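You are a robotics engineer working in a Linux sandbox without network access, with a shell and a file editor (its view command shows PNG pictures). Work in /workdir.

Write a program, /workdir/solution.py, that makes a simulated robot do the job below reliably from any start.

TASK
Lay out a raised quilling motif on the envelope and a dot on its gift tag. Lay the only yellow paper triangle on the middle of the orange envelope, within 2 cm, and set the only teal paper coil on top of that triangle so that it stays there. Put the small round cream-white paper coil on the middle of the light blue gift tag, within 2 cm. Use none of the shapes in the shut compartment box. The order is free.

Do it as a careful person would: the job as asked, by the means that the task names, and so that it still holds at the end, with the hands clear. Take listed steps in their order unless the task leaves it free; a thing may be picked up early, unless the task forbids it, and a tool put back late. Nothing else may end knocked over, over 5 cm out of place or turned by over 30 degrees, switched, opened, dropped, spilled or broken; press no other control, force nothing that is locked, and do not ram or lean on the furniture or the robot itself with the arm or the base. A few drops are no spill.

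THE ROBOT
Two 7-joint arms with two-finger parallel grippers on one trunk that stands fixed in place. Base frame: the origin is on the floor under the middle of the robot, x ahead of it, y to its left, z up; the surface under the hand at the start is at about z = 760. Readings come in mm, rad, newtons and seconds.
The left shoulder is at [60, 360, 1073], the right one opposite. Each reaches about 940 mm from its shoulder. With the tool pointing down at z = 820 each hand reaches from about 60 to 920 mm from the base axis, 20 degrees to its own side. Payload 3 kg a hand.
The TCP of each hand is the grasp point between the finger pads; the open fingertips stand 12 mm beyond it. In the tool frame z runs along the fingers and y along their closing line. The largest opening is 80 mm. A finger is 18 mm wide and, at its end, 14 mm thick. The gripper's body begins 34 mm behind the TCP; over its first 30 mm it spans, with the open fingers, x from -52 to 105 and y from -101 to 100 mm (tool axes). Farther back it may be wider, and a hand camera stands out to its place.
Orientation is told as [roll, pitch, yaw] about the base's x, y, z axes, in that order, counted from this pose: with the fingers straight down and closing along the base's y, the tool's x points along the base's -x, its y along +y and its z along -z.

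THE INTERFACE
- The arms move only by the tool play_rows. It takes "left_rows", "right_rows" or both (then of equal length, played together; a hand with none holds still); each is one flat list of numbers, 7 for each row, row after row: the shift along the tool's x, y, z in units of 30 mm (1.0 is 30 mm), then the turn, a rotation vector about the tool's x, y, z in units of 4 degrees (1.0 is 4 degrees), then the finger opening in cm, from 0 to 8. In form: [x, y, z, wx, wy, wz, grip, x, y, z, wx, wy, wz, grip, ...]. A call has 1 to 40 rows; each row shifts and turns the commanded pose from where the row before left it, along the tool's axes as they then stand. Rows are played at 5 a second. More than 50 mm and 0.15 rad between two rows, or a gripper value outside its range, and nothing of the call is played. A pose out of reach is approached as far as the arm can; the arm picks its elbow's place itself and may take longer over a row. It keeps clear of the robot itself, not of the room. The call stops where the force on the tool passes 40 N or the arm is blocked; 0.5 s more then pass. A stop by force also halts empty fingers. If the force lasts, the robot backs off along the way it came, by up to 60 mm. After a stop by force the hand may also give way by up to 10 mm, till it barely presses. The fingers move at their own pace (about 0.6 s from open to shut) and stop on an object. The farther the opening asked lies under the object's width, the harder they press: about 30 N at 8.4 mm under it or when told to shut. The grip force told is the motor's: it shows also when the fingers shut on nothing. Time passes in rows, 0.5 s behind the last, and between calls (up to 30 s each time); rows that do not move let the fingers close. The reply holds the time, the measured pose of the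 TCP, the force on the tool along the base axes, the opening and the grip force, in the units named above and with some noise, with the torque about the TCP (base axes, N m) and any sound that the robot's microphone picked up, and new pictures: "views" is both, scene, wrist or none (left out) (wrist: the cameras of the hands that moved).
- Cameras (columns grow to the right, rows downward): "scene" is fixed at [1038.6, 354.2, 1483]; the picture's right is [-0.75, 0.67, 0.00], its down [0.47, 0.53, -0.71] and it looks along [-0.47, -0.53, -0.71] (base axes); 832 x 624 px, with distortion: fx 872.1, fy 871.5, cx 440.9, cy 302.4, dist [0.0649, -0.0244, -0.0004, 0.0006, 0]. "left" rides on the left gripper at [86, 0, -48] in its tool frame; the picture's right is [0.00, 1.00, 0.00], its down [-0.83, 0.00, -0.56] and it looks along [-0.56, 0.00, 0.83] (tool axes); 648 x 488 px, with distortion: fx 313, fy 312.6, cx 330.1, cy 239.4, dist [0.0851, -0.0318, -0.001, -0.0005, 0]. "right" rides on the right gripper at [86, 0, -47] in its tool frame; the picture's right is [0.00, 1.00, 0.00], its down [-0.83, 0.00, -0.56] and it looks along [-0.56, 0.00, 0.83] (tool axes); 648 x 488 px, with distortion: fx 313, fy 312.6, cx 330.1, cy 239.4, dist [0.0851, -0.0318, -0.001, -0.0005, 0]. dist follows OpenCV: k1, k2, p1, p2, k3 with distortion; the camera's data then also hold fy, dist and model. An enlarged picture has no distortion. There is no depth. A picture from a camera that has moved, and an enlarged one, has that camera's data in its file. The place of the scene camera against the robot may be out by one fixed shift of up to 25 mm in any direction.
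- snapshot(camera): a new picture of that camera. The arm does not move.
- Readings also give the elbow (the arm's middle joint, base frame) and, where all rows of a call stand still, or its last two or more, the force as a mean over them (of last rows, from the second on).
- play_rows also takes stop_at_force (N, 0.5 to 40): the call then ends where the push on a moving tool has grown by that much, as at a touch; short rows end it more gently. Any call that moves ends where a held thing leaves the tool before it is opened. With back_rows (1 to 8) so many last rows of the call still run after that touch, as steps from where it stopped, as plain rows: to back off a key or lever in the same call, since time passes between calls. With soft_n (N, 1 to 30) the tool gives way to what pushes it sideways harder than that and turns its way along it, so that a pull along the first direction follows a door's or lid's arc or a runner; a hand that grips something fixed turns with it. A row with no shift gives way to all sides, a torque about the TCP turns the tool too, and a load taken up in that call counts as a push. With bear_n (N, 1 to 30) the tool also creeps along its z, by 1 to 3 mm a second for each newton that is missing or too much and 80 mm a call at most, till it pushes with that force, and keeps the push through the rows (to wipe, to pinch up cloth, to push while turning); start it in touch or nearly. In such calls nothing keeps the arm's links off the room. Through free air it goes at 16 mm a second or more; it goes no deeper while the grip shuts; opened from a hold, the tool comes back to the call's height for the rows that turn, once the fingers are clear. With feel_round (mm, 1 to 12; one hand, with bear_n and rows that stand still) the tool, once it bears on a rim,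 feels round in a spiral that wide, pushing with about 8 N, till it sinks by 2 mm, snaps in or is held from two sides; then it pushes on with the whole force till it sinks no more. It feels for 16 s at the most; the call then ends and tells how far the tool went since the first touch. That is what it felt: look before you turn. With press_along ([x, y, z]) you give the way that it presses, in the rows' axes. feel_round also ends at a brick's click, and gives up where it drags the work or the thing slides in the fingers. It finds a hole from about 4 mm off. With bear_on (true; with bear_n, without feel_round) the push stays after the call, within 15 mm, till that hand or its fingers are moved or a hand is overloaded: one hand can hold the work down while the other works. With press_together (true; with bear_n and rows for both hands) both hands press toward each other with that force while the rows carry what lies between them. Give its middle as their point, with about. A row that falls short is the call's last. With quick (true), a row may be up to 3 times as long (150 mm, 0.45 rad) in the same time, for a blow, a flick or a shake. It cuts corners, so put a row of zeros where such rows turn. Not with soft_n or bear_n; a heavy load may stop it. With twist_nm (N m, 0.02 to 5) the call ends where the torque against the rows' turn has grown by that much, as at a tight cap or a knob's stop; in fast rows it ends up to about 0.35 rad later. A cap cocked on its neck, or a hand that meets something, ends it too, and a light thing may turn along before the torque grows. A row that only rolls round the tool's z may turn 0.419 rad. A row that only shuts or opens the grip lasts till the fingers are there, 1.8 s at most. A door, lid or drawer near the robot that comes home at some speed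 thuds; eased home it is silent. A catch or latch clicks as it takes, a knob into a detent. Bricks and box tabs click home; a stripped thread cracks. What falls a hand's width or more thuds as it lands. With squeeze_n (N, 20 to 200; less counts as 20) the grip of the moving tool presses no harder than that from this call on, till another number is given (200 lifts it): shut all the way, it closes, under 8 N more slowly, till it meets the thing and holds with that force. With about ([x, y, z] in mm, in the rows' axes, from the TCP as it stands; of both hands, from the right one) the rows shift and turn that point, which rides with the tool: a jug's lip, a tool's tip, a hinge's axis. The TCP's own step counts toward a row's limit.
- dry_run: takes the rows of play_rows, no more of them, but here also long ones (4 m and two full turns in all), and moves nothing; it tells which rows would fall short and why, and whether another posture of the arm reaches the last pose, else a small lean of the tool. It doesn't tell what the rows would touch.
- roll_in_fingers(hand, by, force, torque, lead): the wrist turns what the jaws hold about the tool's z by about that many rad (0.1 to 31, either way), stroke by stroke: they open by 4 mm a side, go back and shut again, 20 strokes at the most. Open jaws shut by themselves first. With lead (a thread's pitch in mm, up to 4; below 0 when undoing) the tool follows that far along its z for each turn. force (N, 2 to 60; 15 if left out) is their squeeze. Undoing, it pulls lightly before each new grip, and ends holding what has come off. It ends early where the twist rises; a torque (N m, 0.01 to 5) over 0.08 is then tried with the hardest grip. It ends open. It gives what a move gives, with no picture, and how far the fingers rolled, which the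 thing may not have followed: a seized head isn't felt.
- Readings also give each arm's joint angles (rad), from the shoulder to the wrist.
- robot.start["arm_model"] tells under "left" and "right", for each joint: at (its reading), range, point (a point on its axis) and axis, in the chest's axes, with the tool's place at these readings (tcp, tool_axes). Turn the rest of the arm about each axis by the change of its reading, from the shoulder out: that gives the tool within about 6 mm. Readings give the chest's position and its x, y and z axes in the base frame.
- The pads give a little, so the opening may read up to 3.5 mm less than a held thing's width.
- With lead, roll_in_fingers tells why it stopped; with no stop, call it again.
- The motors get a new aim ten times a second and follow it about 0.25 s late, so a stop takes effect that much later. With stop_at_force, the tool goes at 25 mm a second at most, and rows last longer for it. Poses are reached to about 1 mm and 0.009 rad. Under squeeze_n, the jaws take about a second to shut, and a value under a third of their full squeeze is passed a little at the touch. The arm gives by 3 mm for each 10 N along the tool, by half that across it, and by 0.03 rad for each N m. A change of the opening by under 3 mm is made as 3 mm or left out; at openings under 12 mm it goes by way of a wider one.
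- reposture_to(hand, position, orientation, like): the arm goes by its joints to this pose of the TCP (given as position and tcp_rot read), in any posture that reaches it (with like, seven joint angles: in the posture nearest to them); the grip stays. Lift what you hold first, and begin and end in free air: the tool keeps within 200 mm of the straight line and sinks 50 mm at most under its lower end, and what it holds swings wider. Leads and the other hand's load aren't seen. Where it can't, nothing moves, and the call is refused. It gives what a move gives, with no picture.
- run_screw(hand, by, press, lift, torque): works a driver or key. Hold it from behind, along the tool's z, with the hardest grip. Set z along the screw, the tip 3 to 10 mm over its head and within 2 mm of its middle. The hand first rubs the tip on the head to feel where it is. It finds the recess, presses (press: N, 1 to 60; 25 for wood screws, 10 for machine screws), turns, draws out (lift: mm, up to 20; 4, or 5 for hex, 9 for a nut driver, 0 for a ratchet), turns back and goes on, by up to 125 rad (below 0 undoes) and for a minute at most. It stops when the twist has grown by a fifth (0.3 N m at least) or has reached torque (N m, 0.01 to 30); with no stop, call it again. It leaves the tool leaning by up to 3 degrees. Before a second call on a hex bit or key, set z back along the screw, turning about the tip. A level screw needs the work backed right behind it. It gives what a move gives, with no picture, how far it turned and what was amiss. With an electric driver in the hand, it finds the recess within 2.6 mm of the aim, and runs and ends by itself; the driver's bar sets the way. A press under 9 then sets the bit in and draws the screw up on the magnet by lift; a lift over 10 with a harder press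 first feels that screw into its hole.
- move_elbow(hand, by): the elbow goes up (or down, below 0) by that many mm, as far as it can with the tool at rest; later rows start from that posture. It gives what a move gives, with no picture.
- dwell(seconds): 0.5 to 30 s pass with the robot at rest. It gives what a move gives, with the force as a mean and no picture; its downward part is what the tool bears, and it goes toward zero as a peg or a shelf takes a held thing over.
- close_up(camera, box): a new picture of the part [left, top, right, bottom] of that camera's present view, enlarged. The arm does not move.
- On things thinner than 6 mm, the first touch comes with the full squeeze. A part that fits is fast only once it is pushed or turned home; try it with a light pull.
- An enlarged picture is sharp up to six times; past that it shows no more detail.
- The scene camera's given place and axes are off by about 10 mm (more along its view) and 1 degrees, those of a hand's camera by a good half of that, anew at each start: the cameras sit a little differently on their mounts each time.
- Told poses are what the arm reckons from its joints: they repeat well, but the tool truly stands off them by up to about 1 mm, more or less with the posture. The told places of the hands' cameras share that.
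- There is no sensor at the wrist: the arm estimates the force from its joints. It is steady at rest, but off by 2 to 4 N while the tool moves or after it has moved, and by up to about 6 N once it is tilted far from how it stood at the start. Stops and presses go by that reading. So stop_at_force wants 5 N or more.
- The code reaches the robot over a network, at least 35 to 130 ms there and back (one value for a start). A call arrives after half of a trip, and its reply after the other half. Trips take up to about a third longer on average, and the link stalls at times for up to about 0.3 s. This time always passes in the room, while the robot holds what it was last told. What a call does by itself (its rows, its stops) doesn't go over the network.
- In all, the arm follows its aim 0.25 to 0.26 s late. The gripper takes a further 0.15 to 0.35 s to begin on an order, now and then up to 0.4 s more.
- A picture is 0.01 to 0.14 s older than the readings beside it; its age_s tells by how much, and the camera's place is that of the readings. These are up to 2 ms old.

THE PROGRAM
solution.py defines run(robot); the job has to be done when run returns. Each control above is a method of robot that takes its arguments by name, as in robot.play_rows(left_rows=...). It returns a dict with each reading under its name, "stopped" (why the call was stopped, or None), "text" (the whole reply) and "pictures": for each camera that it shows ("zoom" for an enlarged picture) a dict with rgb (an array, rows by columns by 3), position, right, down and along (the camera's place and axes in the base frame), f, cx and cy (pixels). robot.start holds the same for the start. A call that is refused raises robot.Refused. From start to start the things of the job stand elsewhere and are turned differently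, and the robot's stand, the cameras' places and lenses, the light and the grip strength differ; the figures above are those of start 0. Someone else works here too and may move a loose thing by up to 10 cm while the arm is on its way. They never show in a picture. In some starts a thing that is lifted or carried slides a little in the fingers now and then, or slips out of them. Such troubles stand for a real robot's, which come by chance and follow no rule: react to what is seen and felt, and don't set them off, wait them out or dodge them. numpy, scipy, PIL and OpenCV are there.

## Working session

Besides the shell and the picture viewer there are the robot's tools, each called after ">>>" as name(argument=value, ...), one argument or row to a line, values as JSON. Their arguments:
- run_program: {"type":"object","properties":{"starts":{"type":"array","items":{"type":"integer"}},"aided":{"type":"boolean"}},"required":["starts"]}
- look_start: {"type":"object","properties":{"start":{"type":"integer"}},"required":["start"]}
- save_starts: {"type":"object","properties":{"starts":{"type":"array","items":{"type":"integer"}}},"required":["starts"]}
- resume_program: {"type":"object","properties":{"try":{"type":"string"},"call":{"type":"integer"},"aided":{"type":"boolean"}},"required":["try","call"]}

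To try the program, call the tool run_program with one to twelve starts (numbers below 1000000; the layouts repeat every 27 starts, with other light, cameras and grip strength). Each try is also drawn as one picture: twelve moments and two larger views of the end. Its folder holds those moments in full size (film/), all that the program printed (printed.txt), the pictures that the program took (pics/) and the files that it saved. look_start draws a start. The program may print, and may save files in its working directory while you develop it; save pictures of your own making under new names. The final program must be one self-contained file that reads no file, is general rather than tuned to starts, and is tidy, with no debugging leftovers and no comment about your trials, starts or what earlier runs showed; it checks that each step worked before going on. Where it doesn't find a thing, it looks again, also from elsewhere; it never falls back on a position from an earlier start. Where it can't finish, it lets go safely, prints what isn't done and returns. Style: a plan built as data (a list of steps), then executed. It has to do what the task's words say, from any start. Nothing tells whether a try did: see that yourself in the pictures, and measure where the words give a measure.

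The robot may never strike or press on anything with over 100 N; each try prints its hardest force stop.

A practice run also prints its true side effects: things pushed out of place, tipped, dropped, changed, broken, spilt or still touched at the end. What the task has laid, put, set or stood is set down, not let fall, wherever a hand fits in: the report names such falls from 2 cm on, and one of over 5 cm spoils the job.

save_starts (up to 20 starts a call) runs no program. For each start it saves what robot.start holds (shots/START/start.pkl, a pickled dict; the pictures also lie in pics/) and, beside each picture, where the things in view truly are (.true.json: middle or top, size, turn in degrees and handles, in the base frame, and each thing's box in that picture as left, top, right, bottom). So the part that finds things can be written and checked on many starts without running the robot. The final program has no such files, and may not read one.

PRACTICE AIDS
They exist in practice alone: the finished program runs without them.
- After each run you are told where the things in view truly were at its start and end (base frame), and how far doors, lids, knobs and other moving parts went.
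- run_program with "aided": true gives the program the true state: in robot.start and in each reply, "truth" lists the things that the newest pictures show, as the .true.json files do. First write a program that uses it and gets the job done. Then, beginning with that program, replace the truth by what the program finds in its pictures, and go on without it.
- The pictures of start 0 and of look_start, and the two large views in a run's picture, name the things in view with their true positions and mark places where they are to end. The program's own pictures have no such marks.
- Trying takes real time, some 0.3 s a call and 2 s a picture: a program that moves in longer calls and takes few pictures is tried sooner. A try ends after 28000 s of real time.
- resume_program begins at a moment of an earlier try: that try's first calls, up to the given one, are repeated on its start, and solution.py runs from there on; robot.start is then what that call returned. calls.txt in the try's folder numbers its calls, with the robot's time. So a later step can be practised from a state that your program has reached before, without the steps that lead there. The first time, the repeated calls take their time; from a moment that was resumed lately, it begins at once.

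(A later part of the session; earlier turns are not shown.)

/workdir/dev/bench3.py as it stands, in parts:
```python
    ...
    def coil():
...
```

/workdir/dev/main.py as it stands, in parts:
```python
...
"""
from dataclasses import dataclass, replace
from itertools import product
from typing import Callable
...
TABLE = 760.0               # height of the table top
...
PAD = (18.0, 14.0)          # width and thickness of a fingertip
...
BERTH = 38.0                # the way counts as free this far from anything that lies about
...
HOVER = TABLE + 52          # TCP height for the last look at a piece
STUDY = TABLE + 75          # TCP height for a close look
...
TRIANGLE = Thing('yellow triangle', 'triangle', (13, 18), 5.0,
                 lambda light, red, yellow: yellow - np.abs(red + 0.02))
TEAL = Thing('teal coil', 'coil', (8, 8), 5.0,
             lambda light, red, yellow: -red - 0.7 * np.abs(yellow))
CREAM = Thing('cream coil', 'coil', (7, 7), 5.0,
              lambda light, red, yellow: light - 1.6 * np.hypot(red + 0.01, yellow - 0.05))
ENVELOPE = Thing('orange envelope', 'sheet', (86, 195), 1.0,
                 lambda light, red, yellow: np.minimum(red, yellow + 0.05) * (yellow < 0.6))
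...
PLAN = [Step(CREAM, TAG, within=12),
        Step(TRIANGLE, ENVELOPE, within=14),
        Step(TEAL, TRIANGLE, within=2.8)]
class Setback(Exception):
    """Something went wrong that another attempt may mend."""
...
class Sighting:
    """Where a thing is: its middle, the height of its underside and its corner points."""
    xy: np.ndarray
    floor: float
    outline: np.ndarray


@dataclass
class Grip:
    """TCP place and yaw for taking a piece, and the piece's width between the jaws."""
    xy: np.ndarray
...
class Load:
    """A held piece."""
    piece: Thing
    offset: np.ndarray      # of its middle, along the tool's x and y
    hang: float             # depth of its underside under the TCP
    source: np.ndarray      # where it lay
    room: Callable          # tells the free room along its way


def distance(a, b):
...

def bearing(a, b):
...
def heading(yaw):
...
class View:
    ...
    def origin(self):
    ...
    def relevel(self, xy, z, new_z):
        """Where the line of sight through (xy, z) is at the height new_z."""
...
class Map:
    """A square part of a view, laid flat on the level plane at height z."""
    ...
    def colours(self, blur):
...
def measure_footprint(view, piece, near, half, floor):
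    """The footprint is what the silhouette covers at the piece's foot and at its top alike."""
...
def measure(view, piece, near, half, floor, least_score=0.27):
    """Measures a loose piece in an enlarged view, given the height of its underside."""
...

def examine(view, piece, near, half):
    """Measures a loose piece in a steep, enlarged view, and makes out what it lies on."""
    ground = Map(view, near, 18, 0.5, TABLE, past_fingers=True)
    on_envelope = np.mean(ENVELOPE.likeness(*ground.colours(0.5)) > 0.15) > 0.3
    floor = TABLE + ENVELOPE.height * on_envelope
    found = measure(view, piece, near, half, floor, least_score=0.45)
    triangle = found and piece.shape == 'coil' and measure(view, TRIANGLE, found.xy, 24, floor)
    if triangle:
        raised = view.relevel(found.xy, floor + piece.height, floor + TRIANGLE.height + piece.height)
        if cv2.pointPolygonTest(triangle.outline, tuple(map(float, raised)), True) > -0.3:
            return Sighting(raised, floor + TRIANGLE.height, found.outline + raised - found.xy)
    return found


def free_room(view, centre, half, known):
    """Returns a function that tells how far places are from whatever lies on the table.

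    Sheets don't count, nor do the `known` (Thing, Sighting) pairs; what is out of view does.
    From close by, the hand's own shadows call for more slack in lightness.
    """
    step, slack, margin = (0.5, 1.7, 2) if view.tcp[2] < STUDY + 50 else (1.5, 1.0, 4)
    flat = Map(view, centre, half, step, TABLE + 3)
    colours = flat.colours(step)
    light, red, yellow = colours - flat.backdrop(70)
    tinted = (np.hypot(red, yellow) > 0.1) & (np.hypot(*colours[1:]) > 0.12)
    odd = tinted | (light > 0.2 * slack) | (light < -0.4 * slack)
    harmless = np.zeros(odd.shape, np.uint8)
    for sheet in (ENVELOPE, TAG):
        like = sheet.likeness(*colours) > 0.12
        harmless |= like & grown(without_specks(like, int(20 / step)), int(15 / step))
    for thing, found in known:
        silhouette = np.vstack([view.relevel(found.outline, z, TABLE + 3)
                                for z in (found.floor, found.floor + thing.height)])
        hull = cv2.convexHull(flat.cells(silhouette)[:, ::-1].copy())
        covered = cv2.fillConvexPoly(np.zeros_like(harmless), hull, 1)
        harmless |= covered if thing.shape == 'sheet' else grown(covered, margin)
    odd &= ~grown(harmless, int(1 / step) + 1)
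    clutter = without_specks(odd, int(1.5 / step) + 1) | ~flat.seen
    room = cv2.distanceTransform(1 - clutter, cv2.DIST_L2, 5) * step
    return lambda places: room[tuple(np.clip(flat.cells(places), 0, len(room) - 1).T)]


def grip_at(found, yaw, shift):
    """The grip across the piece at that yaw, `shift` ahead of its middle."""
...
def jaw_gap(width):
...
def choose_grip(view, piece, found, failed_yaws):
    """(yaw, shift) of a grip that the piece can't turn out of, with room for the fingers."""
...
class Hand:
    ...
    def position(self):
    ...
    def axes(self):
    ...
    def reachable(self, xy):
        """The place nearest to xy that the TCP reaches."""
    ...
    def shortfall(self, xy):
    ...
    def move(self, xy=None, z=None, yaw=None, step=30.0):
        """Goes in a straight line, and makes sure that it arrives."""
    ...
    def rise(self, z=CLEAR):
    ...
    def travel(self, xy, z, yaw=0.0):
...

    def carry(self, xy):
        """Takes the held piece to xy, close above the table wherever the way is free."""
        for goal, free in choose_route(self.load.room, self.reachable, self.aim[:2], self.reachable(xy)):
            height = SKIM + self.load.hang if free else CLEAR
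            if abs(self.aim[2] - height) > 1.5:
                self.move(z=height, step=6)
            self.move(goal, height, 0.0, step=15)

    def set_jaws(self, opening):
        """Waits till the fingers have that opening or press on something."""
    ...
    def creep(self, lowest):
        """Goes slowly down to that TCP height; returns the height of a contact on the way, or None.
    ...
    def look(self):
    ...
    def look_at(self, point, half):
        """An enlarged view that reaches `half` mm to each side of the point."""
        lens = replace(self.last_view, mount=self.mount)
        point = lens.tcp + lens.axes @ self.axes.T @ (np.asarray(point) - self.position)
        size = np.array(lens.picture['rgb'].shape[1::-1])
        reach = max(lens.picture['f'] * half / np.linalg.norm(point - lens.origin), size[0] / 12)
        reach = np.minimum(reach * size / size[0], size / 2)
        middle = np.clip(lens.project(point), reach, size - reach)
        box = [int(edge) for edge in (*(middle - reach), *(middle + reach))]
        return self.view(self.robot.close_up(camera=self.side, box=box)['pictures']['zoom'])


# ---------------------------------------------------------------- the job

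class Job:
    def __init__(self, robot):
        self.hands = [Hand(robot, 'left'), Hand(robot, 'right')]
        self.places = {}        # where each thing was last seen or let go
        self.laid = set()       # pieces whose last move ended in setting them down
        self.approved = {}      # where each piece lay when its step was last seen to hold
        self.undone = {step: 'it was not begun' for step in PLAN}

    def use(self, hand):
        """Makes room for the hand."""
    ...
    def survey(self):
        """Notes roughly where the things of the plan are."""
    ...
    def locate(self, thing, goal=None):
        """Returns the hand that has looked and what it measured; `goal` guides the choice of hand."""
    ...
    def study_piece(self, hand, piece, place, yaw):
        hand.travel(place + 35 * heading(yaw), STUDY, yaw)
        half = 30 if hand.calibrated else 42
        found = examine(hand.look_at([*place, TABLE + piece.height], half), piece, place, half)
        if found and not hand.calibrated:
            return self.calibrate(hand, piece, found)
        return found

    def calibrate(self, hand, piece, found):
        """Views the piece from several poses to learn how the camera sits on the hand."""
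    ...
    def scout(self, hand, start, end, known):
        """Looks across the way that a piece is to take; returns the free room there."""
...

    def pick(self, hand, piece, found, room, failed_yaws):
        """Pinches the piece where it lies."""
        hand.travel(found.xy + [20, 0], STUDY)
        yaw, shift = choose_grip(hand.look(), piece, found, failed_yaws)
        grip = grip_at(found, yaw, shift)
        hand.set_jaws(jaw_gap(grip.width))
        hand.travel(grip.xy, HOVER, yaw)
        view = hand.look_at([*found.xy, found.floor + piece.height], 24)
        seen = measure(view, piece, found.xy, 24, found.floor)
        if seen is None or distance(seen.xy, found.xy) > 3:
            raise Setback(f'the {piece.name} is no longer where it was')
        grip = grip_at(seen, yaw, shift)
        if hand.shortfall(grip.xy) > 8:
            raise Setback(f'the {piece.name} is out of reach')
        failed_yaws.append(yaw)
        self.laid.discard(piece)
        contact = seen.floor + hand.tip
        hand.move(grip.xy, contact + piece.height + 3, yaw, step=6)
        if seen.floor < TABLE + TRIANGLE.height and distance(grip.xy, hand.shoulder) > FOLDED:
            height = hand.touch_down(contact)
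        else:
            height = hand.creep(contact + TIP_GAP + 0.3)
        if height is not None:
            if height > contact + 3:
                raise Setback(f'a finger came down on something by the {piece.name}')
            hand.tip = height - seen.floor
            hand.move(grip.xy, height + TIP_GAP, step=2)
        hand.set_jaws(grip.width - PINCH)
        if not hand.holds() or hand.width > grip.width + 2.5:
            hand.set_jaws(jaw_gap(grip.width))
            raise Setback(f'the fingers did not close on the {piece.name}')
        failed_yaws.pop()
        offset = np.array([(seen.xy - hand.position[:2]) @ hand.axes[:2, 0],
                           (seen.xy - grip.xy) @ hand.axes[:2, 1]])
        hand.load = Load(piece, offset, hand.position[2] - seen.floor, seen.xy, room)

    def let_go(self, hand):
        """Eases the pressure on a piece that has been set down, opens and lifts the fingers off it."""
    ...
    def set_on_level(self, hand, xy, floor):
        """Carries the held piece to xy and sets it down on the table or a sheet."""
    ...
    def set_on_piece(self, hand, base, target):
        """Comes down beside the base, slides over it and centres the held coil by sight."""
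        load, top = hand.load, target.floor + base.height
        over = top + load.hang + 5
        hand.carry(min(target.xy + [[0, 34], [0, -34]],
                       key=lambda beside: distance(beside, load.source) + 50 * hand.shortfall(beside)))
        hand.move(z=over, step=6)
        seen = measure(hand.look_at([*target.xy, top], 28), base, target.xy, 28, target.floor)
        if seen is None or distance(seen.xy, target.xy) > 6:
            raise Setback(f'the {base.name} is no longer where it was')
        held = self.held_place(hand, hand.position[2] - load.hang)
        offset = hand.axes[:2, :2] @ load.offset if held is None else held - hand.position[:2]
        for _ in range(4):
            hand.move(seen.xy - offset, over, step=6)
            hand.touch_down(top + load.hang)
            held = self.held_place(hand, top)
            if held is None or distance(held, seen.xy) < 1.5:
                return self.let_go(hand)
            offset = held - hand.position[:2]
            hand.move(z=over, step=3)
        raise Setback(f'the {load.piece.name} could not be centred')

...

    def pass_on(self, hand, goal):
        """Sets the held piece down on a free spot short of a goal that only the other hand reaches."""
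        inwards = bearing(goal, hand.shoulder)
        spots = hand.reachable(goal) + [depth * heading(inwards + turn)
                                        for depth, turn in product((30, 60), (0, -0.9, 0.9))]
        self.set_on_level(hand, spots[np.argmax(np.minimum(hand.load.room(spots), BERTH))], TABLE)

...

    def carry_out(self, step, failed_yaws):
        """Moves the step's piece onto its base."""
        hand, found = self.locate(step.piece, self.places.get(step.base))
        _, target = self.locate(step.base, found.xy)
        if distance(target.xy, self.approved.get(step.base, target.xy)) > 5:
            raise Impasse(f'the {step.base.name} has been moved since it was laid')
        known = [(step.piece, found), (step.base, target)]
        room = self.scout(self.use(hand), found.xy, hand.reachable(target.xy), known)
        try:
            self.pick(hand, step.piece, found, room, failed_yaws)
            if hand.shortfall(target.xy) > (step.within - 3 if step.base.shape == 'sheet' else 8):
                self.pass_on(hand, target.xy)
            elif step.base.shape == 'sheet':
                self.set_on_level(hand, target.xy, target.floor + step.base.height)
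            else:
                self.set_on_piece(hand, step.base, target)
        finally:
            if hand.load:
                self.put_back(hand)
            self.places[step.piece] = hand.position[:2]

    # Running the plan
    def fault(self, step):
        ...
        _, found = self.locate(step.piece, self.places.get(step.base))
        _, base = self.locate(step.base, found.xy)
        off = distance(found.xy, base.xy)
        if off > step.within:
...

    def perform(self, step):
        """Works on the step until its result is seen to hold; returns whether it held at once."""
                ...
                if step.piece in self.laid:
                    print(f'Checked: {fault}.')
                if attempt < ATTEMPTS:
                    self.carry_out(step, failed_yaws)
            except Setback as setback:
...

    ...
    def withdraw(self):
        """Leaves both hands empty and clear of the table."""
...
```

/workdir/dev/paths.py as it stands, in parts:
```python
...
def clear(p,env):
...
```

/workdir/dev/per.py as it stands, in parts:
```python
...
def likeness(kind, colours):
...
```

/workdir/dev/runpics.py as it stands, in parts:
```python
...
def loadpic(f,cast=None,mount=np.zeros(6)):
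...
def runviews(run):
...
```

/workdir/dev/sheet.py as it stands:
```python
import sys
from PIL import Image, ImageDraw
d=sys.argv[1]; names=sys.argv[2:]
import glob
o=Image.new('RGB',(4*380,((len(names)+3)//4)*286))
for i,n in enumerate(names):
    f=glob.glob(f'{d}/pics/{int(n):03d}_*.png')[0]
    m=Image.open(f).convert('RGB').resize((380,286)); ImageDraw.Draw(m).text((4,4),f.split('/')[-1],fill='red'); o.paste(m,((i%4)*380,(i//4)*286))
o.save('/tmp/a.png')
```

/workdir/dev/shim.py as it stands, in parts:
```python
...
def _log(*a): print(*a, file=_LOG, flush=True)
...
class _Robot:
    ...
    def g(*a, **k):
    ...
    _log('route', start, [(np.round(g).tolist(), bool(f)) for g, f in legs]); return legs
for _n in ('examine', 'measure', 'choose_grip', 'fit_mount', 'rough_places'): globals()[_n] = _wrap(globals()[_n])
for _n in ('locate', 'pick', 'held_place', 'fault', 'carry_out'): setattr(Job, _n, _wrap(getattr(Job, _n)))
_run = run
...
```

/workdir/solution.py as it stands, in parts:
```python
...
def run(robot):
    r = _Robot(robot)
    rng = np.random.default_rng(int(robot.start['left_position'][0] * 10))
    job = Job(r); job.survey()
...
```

```bash
cd /workdir && grep -n "#1[0-3][0-9] \|#9[0-9] \|\*" runs/048_start0/log.txt | tail -62 | cut -c1-190; ls runs/048_start0/pics | grep png | tail -8; grep -n -B12 -A3 "no longer" runs/048_start309/log.txt | cut -c1-170 | head -40
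```

```text
142:      * teal [653.0, 251.0, 773.0] -> [656.0, 121.0, 773.0] yaw -59.0 tilt 1
144:      * teal [656.0, 121.0, 773.0] -> [750.0, 34.0, 773.0] yaw -59.0 tilt 1
146:      * teal [750.0, 34.0, 773.0] -> [751.0, 33.0, 774.0] yaw -59.0 tilt 1
148:      * teal [751.0, 33.0, 774.0] -> [758.0, -5.0, 774.0] yaw -59.0 tilt 1
150:      * teal [758.0, -5.0, 774.0] -> [759.0, -9.0, 765.0] yaw 11.0 tilt 90
161:      * tri [751.0, -1.0, 764.0] -> [747.0, 7.0, 764.0] yaw 26.0 tilt 0
162:      * teal [759.0, -9.0, 765.0] -> [759.0, -2.0, 765.0] yaw 42.0 tilt 90
167:    #90 left [761.7 -27.9 774.9] yaw -1.36 w 20.2 0.0 F [-1.2  1.9  0.4]  t 159.2
168:    #91 left [761.6 -28.3 774.9] yaw -1.36 w 20.2 0.2 F [-0.8  1.4  0.1]  t 160.1
169:    #92 left [761.1 -29.2 774.9] yaw -1.36 w 20.2 0.0 F [-1.2  2.8  0.7]  t 161.1
170:    #93 left [761.  -29.1 775.2] yaw -1.36 w 0.0 18.1 F [-0.1 -0.1 -0.2]  t 163.1
171:    #94 left [760.9 -28.8 775.8] yaw -1.36 w 0.0 18.4 F [-0.6  0.9 -0.7]  t 163.9
172:    #95 left [761.3 -28.7 775.9] yaw -1.36 w 0.0 17.8 F [-1.   1.3 -0.2]  t 164.6
173:    #96 left [761.4 -28.8 776.1] yaw -1.36 w 0.0 17.6 F [ 0.1  0.4 -0.5]  t 165.5
174:    #97 close_up left
175:    #98 left [762.1 -22.1 782.6] yaw -1.36 w 0.0 18.0 F [-1.4  0.5  0.2]  t 167.5
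176:    #99 left [761.9 -22.3 807.1] yaw -1.36 w 0.0 17.5 F [-0.8  0.6 -0.2]  t 169.3
177:    #100 left [761.9 -22.3 807. ] yaw -1.36 w 20.0 0.0 F [-0.8  0.7 -0.3]  t 171.0
178:    #101 left [772.6   8.6 834.9] yaw 0.00 w 20.0 0.0 F [ 0.  -0.8 -0.4]  t 174.8
179:    #102 close_up left
180:    #103 left [779.6  73.2 812.8] yaw 1.30 w 20.0 0.1 F [-0.7  0.3  0.1]  t 178.6
181:    #104 close_up left
182:    #105 left [779.6  73.3 812.6] yaw 1.30 w 20.0 0.2 F [-0.6  0.3  0.1]  t 180.1
183:    #106 left [763.1  -4.8 812.7] yaw -0.80 w 20.0 0.1 F [-0.6  0.1  0.7]  t 185.4
184:    #107 left [762.8  -4.6 784.7] yaw -0.80 w 20.0 0.0 F [0.2 0.8 0.3]  t 187.4
185:    #108 left [763.5  -5.  774.8] yaw -0.80 w 20.0 0.0 F [0.  0.8 2.2]  t 192.2
186:    #109 left [763.6  -5.  774.8] yaw -0.80 w 7.4 22.1 F [-0.1  0.9  2.3]  t 194.1
187:      * teal [759.0, -2.0, 765.0] -> [760.0, -1.0, 766.0] yaw 44.0 tilt 90
188:    #110 left [763.5  -4.9 775.6] yaw -0.80 w 7.4 21.8 F [-0.2  1.1  0.2]  t 195.2
189:    #111 left [769.1 -12.3 775.5] yaw -0.80 w 7.4 22.0 F [ 0.4  1.1 -0.5]  t 196.8
190:      * teal [760.0, -1.0, 767.0] -> [765.0, -9.0, 767.0] yaw 44.0 tilt 90
191:    #112 left [769.4 -12.2 774.6] yaw -0.80 w 7.4 21.8 F [ 0.  -0.3 -0.8]  t 197.9
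192:    #113 left [769.4 -12.2 774.6] yaw -0.80 w 20.5 0.1 F [ 0.1 -0.3 -0.9]  t 199.7
193:    #114 left [769.  -13.3 774.7] yaw -0.80 w 20.5 0.0 F [-0.6  0.  -0.4]  t 200.7
194:    #115 left [769.1 -14.1 775.5] yaw -0.80 w 20.5 0.1 F [ 0.1  1.2 -0.8]  t 202.2
195:    #116 left [769.  -14.1 775.4] yaw -0.80 w 20.5 0.1 F [-0.1  0.1 -1.1]  t 203.8
196:    #117 left [769.3 -14.3 807.3] yaw -0.80 w 20.5 0.1 F [-0.3  0.6 -0.8]  t 205.5
197:    #118 snapshot left
198:    #119 left [786.   66.6 811.9] yaw 1.30 w 20.5 0.0 F [-0.6  0.1 -0.9]  t 210.9
199:    #120 close_up left
200:    #121 left [786.   66.5 811.9] yaw 1.30 w 20.5 0.0 F [-0.6  0.  -0.8]  t 212.4
201:    #122 left [764.1  -8.8 811.3] yaw -0.76 w 20.5 0.0 F [-0.3  1.8  0.3]  t 217.6
202:    #123 left [764.6  -9.3 784.4] yaw -0.76 w 20.5 0.1 F [-2.   0.9  0.3]  t 219.5
203:    #124 left [764.3  -9.2 774.9] yaw -0.76 w 20.5 0.2 F [-0.5  0.7  1.1]  t 224.3
204:    #125 left [764.3  -9.1 774.8] yaw -0.76 w 7.1 22.6 F [-0.4  0.7  1.1]  t 226.8
205:    #126 left [764.3  -9.1 774.9] yaw -0.76 w 7.1 23.1 F [-0.4  0.7  1.1]  t 228.0
206:    #127 left [769.7 -12.9 775. ] yaw -0.76 w 7.1 23.5 F [ 0.7  0.2 -0.3]  t 229.2
207:      * teal [765.0, -10.0, 766.0] -> [770.0, -14.0, 766.0] yaw 38.0 tilt 90
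208:    #128 left [769.8 -12.8 775.1] yaw -0.76 w 7.1 23.0 F [ 0.8  0.1 -0.3]  t 229.9
209:    #129 left [769.6 -14.3 776.3] yaw -0.76 w 7.1 23.5 F [ 0.6  0.3 -0.6]  t 231.5
210:    #130 left [769.4 -13.9 806.5] yaw -0.76 w 7.1 23.1 F [ 0.4 -0.6 -0.1]  t 233.2
211:      * teal [770.0, -15.0, 767.0] -> [770.0, -15.0, 797.0] yaw 39.0 tilt 90
212:    #131 snapshot left
213:    #132 left [791.7  60.5 810.9] yaw 1.29 w 7.1 23.2 F [-0.1 -0.2 -1.1]  t 238.4
214:      * teal [770.0, -15.0, 797.0] -> [792.0, 61.0, 802.0] yaw 167.0 tilt 90
215:    #133 close_up left
216:    #134 left [791.8  60.1 834.8] yaw 1.29 w 7.1 23.1 F [-1.3  0.5 -0.9]  t 240.3
217:      * teal [792.0, 61.0, 802.0] -> [792.0, 60.0, 826.0] yaw 167.0 tilt 90
218:    #135 left [ 448.8  448.1 1000.8] yaw 0.01 w 7.1 23.2 F [ 0.3 -0.3 -0.6]  t 245.1
219:      * teal [792.0, 60.0, 826.0] -> [450.0, 448.0, 992.0] yaw 97.0 tilt 90
220:    #136 left [ 449.9  449.8 1000. ] yaw -0.00 w 7.1 23.0 F [-0.5 -0.6 -1.9]  t 246.2
221:      * teal [450.0, 448.0, 992.0] -> [451.0, 450.0, 991.0] yaw 80.0 tilt 90
099_zoom.png
120_zoom.png
126_zoom.png
128_zoom.png
145_left.png
147_zoom.png
160_left.png
162_zoom.png
114-examine [view yellow triangle [647.  50.] 30] => S([648.4  50.1],761.0)
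115-locate [ yellow triangle [496.6 288.1]] => [left S([648.4  50.1],761.0)]
116-    #54 left [544.4 157.6 999.3] yaw 0.40 w 24.0 0.1 F [-0.1 -0.3  0.7]  t 98.7
117-    #55 snapshot left
118-    #56 left [516.3 287.2 835.2] yaw 0.00 w 24.0 0.0 F [0.5 0.4 0.4]  t 101.6
119-    #57 snapshot left
120-choose_grip [view teal coil S([496.6 288.1],760.0) []] => [0.00 0]
121-    #58 left [516.3 287.2 835.2] yaw 0.00 w 20.0 0.0 F [0.7 0.3 0.3]  t 103.4
122-    #59 left [496.4 288.  811.4] yaw 0.00 w 20.0 0.1 F [1.  0.2 1.4]  t 104.8
123-      * teal [497.0, 288.0, 762.0] -> [510.0, 206.0, 762.0] yaw -29.0 tilt 0
124-    #60 close_up left
125-measure [view teal coil [496.6 288.1] 24 760.00] => None
126:pick [ left teal coil S([496.6 288.1],760.0)  []] RAISED Setback('the teal coil is no longer where it was')
127-    #61 snapshot left
128-    #62 left [545.2 205.9 835. ] yaw 0.00 w 20.0 0.1 F [0.8 1.3 0. ]  t 107.1
129-    #63 close_up left
```

```bash
cd /workdir && sed -n 148,167p runs/048_start0/log.txt | cut -c1-150; ls runs/048_start0/pics | grep png | tail -12 | tr '\n' ' '; python3 dev/sheet.py runs/048_start0 $(ls runs/048_start0/pics | grep zoom.png | tail -8 | cut -c1-3); grep -n "close_up" runs/048_start309/log.txt | wc -l
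```

```text
      * teal [751.0, 33.0, 774.0] -> [758.0, -5.0, 774.0] yaw -59.0 tilt 1
    #75 left [757.5  -4.4 784.4] yaw -0.00 w 19.8 0.1 F [-1.2  0.8  0. ]  t 128.8
      * teal [758.0, -5.0, 774.0] -> [759.0, -9.0, 765.0] yaw 11.0 tilt 90
    #76 left [757.2  -4.4 806.8] yaw -0.00 w 19.8 0.1 F [-0.3  0.3  0. ]  t 130.4
    #77 left [771.8   5.9 835.4] yaw -0.00 w 19.8 0.0 F [-0.3 -0.8 -0.3]  t 131.7
    #78 close_up left
    #79 left [779.2  66.2 811.5] yaw 1.30 w 19.8 0.0 F [0.6 0.9 1.3]  t 135.6
    #80 close_up left
    #81 left [779.3  66.2 811.5] yaw 1.30 w 19.8 0.1 F [0.6 0.7 1.2]  t 137.0
    #82 left [761.2 -12.5 811.3] yaw -1.36 w 19.8 0.1 F [-0.9  2.3 -0.1]  t 143.4
    #83 left [760.4 -12.6 784.1] yaw -1.36 w 19.8 0.0 F [ 0.  -0.2 -0.6]  t 145.3
    #84 left [760.9 -13.3 774.3] yaw -1.36 w 19.8 0.0 F [0.  0.3 0.8]  t 150.1
    #85 left [759.9 -12.7 774.2] yaw -1.36 w 5.3 0.0 F [-0.5 -0.8 -0.7]  t 152.6
      * tri [751.0, -1.0, 764.0] -> [747.0, 7.0, 764.0] yaw 26.0 tilt 0
      * teal [759.0, -9.0, 765.0] -> [759.0, -2.0, 765.0] yaw 42.0 tilt 90
    #86 left [760.2 -12.6 775.3] yaw -1.36 w 5.3 0.0 F [ 0.7 -0.3 -1.1]  t 153.7
    #87 left [762.6 -22.2 775.2] yaw -1.36 w 5.3 0.0 F [0.4 1.7 0.1]  t 155.3
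    #88 left [762.6 -22.2 775.2] yaw -1.36 w 5.3 0.1 F [0.3 1.8 0. ]  t 156.4
    #89 left [762.8 -23.2 774.6] yaw -1.36 w 20.2 0.1 F [-0.5  0.7 -0.1]  t 158.0
    #90 left [761.7 -27.9 774.9] yaw -1.36 w 20.2 0.0 F [-1.2  1.9  0.4]  t 159.2
075_left.png 078_left.png 081_zoom.png 097_zoom.png 099_zoom.png 120_zoom.png 126_zoom.png 128_zoom.png 145_left.png 147_zoom.png 160_left.png 162_zoom.png 77
```

View /tmp/a.png

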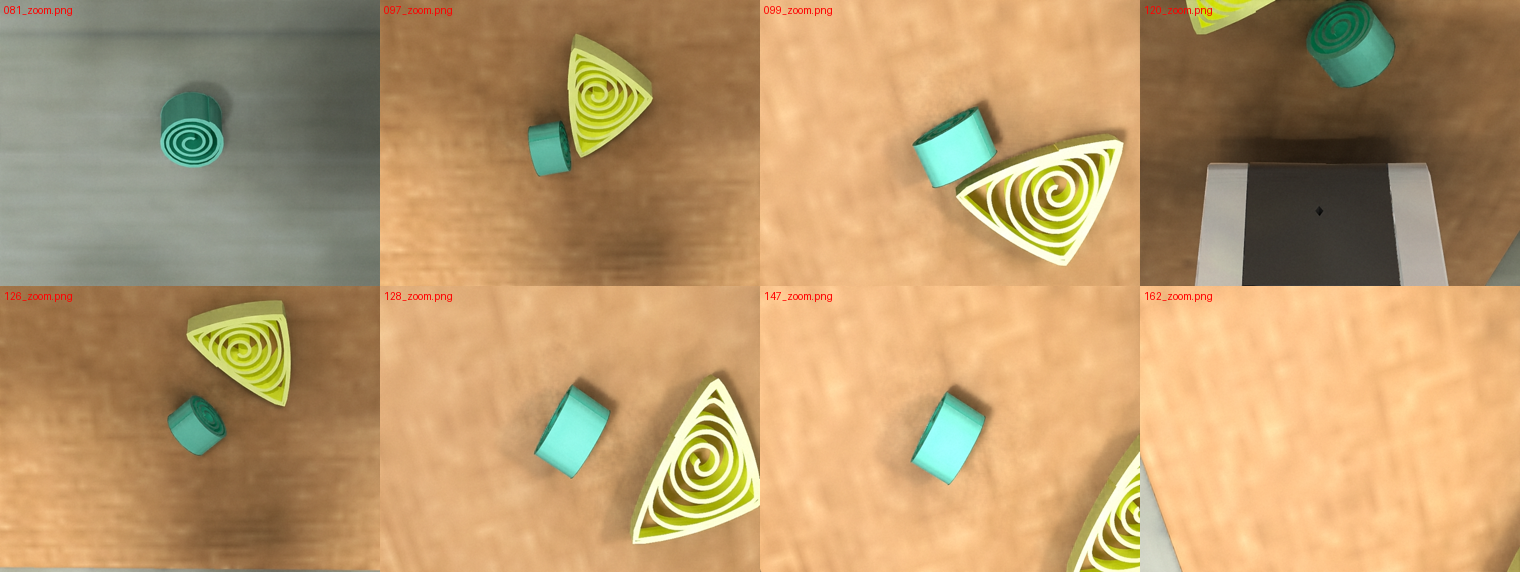

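```bash
cd /workdir && cp dev/main.py dev/good_045.py && python3 - <<'E'
s=open('dev/main.py').read()
def rep(a,b):
    global s
    assert s.count(a)==1,(s.count(a),a)
    s=s.replace(a,b)

rep("from dataclasses import dataclass, replace\n","from contextlib import contextmanager\nfrom dataclasses import dataclass, replace\n")
rep('''    outline: np.ndarray


@dataclass
class Grip:''','''    outline: np.ndarray
    tipped: bool = False    # a coil that lies on its side


@dataclass
class Grip:''')
rep("    source: np.ndarray      # where it lay\n","    refuge: np.ndarray      # where it can be put back\n")
a=s.index("def examine(view"); b=s.index("def free_room(")
s=s[:a]+'''def floor_at(view, xy):
    """Height of the bare table or of the envelope, whichever is at that place."""
    ground = Map(view, xy, 18, 0.5, TABLE, past_fingers=True)
    on_envelope = np.mean(ENVELOPE.likeness(*ground.colours(0.5)) > 0.15) > 0.3
    return TABLE + ENVELOPE.height * on_envelope


def examine(view, piece, near, half):
    """Measures a loose piece in a steep, enlarged view, and makes out what it lies on.

    A coil lies on the triangle if the two would otherwise overlap.
    """
    floor = floor_at(view, near)
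    found = measure(view, piece, near, half, floor, least_score=0.45)
    triangle = found and piece.shape == 'coil' and measure(view, TRIANGLE, found.xy, 24, floor)
    if triangle:
        depth = cv2.pointPolygonTest(triangle.outline, tuple(map(float, found.xy)), True)
        if depth + piece.size[0] / 2 > 1.2:
            raised = view.relevel(found.xy, floor + piece.height, floor + TRIANGLE.height + piece.height)
            return Sighting(raised, floor + TRIANGLE.height, found.outline + raised - found.xy)
    return found


def measure_tipped(view, coil, near):
    """Measures a coil from straight above, if it lies on its side."""
    floor = floor_at(view, near)
    found = measure_footprint(view, replace(coil, size=(6, 9)), near, 24, floor + 1.5)
    if found and grip_at(found, axis_of(found) + np.pi / 2, 0).width < coil.height + 1.5:
        return replace(found, floor=floor, tipped=True)
    return None


def axis_of(found):
    """The yaw of a tipped coil's axis, along which it is narrowest."""
    yaws = np.radians(np.arange(-90, 90))
    return yaws[np.argmin(np.ptp(found.outline @ heading(yaws), axis=0))]


'''+s[b:]
rep('''        return self.view(self.robot.close_up(camera=self.side, box=box)['pictures']['zoom'])
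''','''        return self.view(self.robot.close_up(camera=self.side, box=box)['pictures']['zoom'])

    def look_down(self, xy):
        """An enlarged view from nearly straight above, with the fingers off to the hand's own side."""
        yaw = 1.3 * self.sign
        self.travel(xy + 66 * heading(yaw), STUDY, yaw)
        return self.look_at([*xy, TABLE + 5], 34)
''')
rep('''        self.laid = set()       # pieces whose last move ended in setting them down
''','''        self.released = {}      # where the fingers last were at each piece
        self.laid = set()       # pieces that were set down and have not been found wanting since
''')
rep('''        if found and not hand.calibrated:
            return self.calibrate(hand, piece, found)
        return found
''','''        if not hand.calibrated:
            return found and self.calibrate(hand, piece, found)
        handled = piece in self.released and distance(place, self.released[piece]) < 120
        if piece.shape == 'coil' and handled and not (found and piece in self.laid):
            place = found.xy if found else place
            view = hand.look_down(place)
            return measure_tipped(view, piece, place) or examine(view, piece, place, 24) or found
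        return found
''')
a=s.index("    def pick(self"); b=s.index("        self.laid.discard(piece)\n")
s=s[:a]+'''    @contextmanager
    def handling(self, hand, piece):
        """Sees to it that the hand ends empty, and notes where the piece is left."""
        try:
            yield
        finally:
            if hand.load:
                self.put_back(hand)
            self.places[piece] = self.released[piece] = hand.position[:2]

    def pick(self, hand, piece, found, room, failed_yaws):
        """Chooses a grip, takes a last look from above it and pinches the piece."""
        hand.travel(found.xy + [20, 0], STUDY)
        yaw, shift = choose_grip(hand.look(), piece, found, failed_yaws)
        hand.poise(grip_at(found, yaw, shift))
        view = hand.look_at([*found.xy, found.floor + piece.height], 24)
        seen = (measure(view, piece, found.xy, 24, found.floor)
                or measure_footprint(view, piece, found.xy, 24, found.floor))
        if seen is None or distance(seen.xy, found.xy) > 3:
            raise Setback(f'the {piece.name} is no longer where it was')
        failed_yaws.append(yaw)
        self.pinch(hand, piece, seen, grip_at(seen, yaw, shift), room)
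        failed_yaws.pop()

    def pinch(self, hand, piece, seen, grip, room):
        """Lowers the poised fingers round the piece and closes them."""
        if hand.shortfall(grip.xy) > 8:
            raise Setback(f'the {piece.name} is out of reach')
'''+s[b:]
rep("hand.move(grip.xy, contact + piece.height + 3, yaw, step=6)","hand.move(grip.xy, contact + piece.height + 3, grip.yaw, step=6)")
rep('''did not close on the {piece.name}')
        failed_yaws.pop()
''','''did not close on the {piece.name}')
''')
rep('''    def carry(self, xy):''','''    def poise(self, grip):
        self.set_jaws(jaw_gap(grip.width))
        self.travel(grip.xy, HOVER, grip.yaw)

    def carry(self, xy):''')
rep('''        hand.carry(min(target.xy + [[0, 34], [0, -34]],
                       key=lambda beside: distance(beside, load.source) + 50 * hand.shortfall(beside)))
''','''        beside = min(target.xy + [[0, 34], [0, -34]],
                     key=lambda place: distance(place, load.refuge) + 50 * hand.shortfall(place))
        if distance(load.refuge, target.xy) < 34:
            load.refuge = beside
        hand.carry(beside)
''')
a=s.index("    def pass_on(self"); b=s.index("    def carry_out(self")
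s=s[:a]+'''    def set_aside(self, hand, place):
        """Sets the held piece down on a free spot short of the place; returns that spot."""
        inwards = bearing(place, hand.shoulder)
        spots = hand.reachable(place) + [depth * heading(inwards + turn)
                                         for depth, turn in product((30, 60), (0, -0.9, 0.9))]
        spot = spots[np.argmax(np.minimum(hand.load.room(spots), BERTH))]
        self.set_on_level(hand, spot, TABLE)
        return spot

    def put_back(self, hand):
        """Sets the held piece down at its refuge or, failing that, under the hand."""
        load = hand.load
        try:
            self.set_on_level(hand, load.refuge, TABLE)
        except Setback:
            if hand.load:
                hand.creep(TABLE + load.hang)
                self.let_go(hand)

    def tip_back(self, hand, coil, found):
        """Takes a coil that lies on its side into the open and tips it back onto its face.

        It has tumbled away from whatever is next to it, so its free end was its top.
        """
        room = self.scout(self.use(hand), found.xy, found.xy, [(coil, found)])
        yaw = axis_of(found)
        end = (1, -1)[np.argmax(room(found.xy + np.outer([12, -12], heading(yaw))))]
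        grip = grip_at(found, yaw, 7.5 * end)
        with self.handling(hand, coil):
            hand.poise(grip)
            self.pinch(hand, coil, found, grip, room)
            spot = self.set_aside(hand, found.xy)
        for _ in range(4):
            found = measure_tipped(hand.look_down(spot), coil, spot)
            if found is None:
                return
            self.places[coil] = spot = found.xy
            self.topple(hand, coil, found, end)

    def topple(self, hand, coil, found, end):
        """Pushes at one end of a tipped coil with a rising stroke, so that it turns rather than slides."""
        yaw = axis_of(found)
        stroke = np.append(-end * heading(yaw), 0.6)
        contact = np.append(found.xy - stroke[:2] * (PAD[0] + coil.height) / 2, found.floor + hand.tip + 4)
        first, last = contact - 3 * stroke, contact + 8 * stroke
        hand.set_jaws(0)
        hand.travel(first, HOVER, yaw)
        hand.move(z=first[2] + 7, step=6)
        if hand.creep(first[2]) is not None:
            raise Setback(f'a finger came down on something by the {coil.name}')
        hand.move(last, last[2], step=2)
        hand.rise()

'''+s[b:]
rep('''        hand, found = self.locate(step.piece, self.places.get(step.base))
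        _, target''','''        hand, found = self.locate(step.piece, self.places.get(step.base))
        if found.tipped:
            return self.tip_back(hand, step.piece, found)
        _, target''')
rep('''        try:
            self.pick(hand, step.piece''','''        with self.handling(hand, step.piece):
            self.pick(hand, step.piece''')
rep("self.pass_on(hand, target.xy)","self.set_aside(hand, target.xy)     # for the other hand to take over")
rep('''        finally:
            if hand.load:
                self.put_back(hand)
            self.places[step.piece] = hand.position[:2]
''','')
rep('''        _, base = self.locate(step.base, found.xy)
        off''','''        if found.tipped:
            return f'the {step.piece.name} lies on its side'
        _, base = self.locate(step.base, found.xy)
        off''')
rep('''                    print(f'Checked: {fault}.')
''','''                    print(f'Checked: {fault}.')
                    self.laid.remove(step.piece)
''')
open('dev/main.py','w').write(s)
E
python3 -c "
import sys; sys.path.insert(0,'dev'); import main" && awk 'length>110' dev/main.py
cat > /tmp/t2.py <<'E'
import sys; sys.path.insert(0,'/workdir/dev')
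from runpics import *
fs,cast=runviews('045_start309')
def centre(v,z):
    p=v.picture; d=np.array(p['along'])+np.array(p['right'])*(p['rgb'].shape[1]/2-p['cx'])/p['f']+np.array(p['down'])*(p['rgb'].shape[0]/2-p['cy'])/p['f']
    return (v.origin+d*(z-v.origin[2])/d[2])[:2]
for f in fs:
    n=int(f.split('/')[-1].split('_')[0])
    if not(190<n<330 and 'zoom' in f): continue
    v=loadpic(f,cast['left']); c=centre(v,766)
    r=M.examine(v,M.TEAL,c,30); q=M.measure(v,M.TEAL,c,24,761); g=M.measure_footprint(v,M.TEAL,c,24,761)
    print(n,'tcp',v.tcp,'ex',r and (r.xy,float(r.floor)),'ring',q and q.xy,'foot',g and g.xy)
E
cd dev && python3 /tmp/t2.py
```

```text
191 tcp [683.03  49.47 834.83] ex (array([648.7 ,  47.11]), 761.0) ring [648.7   47.11] foot [648.8   47.07]
193 tcp [684.54  47.98 834.95] ex (array([648.84,  47.04]), 761.0) ring [648.84  47.04] foot [648.9   47.01]
200 tcp [656.49  50.77 811.85] ex (array([649.13,  46.33]), 761.0) ring [649.13  46.33] foot [649.24  46.32]
211 tcp [647.57  82.04 784.19] ex None ring None foot None
220 tcp [692.81  52.42 834.62] ex None ring [649.34  47.13] foot [648.03  47.12]
223 tcp [683.02  47.77 834.52] ex None ring [648.92  46.74] foot [647.79  46.72]
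225 tcp [691.72  50.67 834.85] ex None ring [649.55  46.67] foot [648.18  46.65]
229 tcp [690.82  49.86 835.15] ex None ring [649.55  46.63] foot [648.28  46.65]
238 tcp [749.49 532.92 835.27] ex None ring None foot None
258 tcp [670.    17.17 835.12] ex None ring [649.11  55.6 ] foot [647.91  55.44]
261 tcp [675.46  51.75 835.27] ex None ring [648.48  46.88] foot [647.52  46.7 ]
265 tcp [ 638.44 -182.08  836.29] ex None ring None foot None
272 tcp [675.36  51.45 835.31] ex None ring [648.65  47.07] foot [647.75  46.94]
276 tcp [690.96  50.38 835.01] ex None ring [649.54  46.85] foot [648.16  46.74]
280 tcp [690.15  50.18 834.7 ] ex None ring [649.24  46.64] foot [648.01  46.64]
286 tcp [748.84 531.06 833.76] ex None ring None foot None
305 tcp [670.84  17.66 834.87] ex (array([649.21,  55.59]), 761.0) ring [649.21  55.59] foot [647.94  55.46]
307 tcp [675.37  51.26 834.56] ex None ring [648.56  46.95] foot [647.57  46.77]
309 tcp [691.29  50.45 834.66] ex None ring [649.48  47.12] foot [648.25  47.01]
313 tcp [690.7   50.01 835.29] ex None ring [649.43  46.75] foot [648.15  46.69]
```

```bash
cd /workdir && sed -i "s/for _n in ('examine', 'measure', /for _n in ('examine', 'measure_tipped', 'measure', /; s/for _n in ('locate', 'pick', /for _n in ('locate', 'tip_back', 'topple', 'pick', /" dev/shim.py && cat > dev/e13.py <<'E'

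# ---- stress: slips above the triangle's edge, recovered by the job itself
def _truth(i): return _T['T'][i]
_print = print
def run(robot):
    global print
    r = _Robot(robot)
    rng = np.random.default_rng(int(robot.start['left_position'][0] * 10) + 1)
    job = Job(r); job.survey()
    job.perform(PLAN[0]); job.perform(PLAN[1])
    notes = []
    print = lambda s: (notes.append(s.split(': ')[-1].replace('the ', '')[:46]), _log('PRINT', s))
    for k, coil in enumerate([CREAM] + [TEAL] * 7):
        i, step = (3, PLAN[0]) if coil is CREAM else (2, PLAN[2])
        _log('=========== drop', k); notes.clear()
        try:
            hand, found = job.locate(coil, job.places[TRIANGLE])
            _, target = job.locate(TRIANGLE, found.xy)
            if hand.shortfall(target.xy) > 0: continue
            room = job.scout(job.use(hand), found.xy, target.xy, [(coil, found), (TRIANGLE, target)])
            with job.handling(hand, coil):
                job.pick(hand, coil, found, room, [])
                a = rng.uniform(0, 2 * np.pi); d = rng.uniform(0.5, 3)
                if k % 3 == 2:
                    far = np.linalg.norm(target.outline - target.xy, axis=1); tip = target.outline[rng.choice(np.flatnonzero(far > far.max() - 1.5))]
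                    a = bearing(target.xy, tip); d = rng.uniform(-5, -2)
                edge = max((s for s in np.arange(0, 14, .2) if cv2.pointPolygonTest(target.outline, tuple(map(float, target.xy + s * heading(a))), False) >= 0))
                load = hand.load
                hand.carry(target.xy + [0, 34]); over = 766 + load.hang + 5; hand.move(z=over, step=6)
                hand.move(target.xy + (edge + d) * heading(a) - hand.axes[:2, :2] @ load.offset, over, step=6)
                hand.load = None; hand.set_jaws(20)
        except Setback as e:
            d = np.nan; notes.append('setup ' + str(e)[:30])
        t = _truth(i); tri = _truth(0)['centre']; n0 = r.n
        head = f"{k} {coil.name[:4]} d {d:.1f} tilt {t['tilt']} z {t['centre'][2]:.0f} dist {distance(t['centre'], tri):.0f}"
        for _ in range(2):
            job.perform(PLAN[1]); job.perform(step)
            if step not in job.undone: break
        t = _truth(i); base = _truth(4 if coil is CREAM else 0)
        _print(head, f"=> tilt {t['tilt']} z {t['centre'][2]:.0f} off {distance(t['centre'], base['centre']):.0f} tri {distance(tri, _truth(0)['centre']):.0f} calls {r.n - n0}", 'FAILED' * (step in job.undone), notes[:5])
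        if step in job.undone: break
    job.withdraw()
E
cat dev/main.py dev/shim.py dev/e13.py > solution.py
```

```text
(no output)
```

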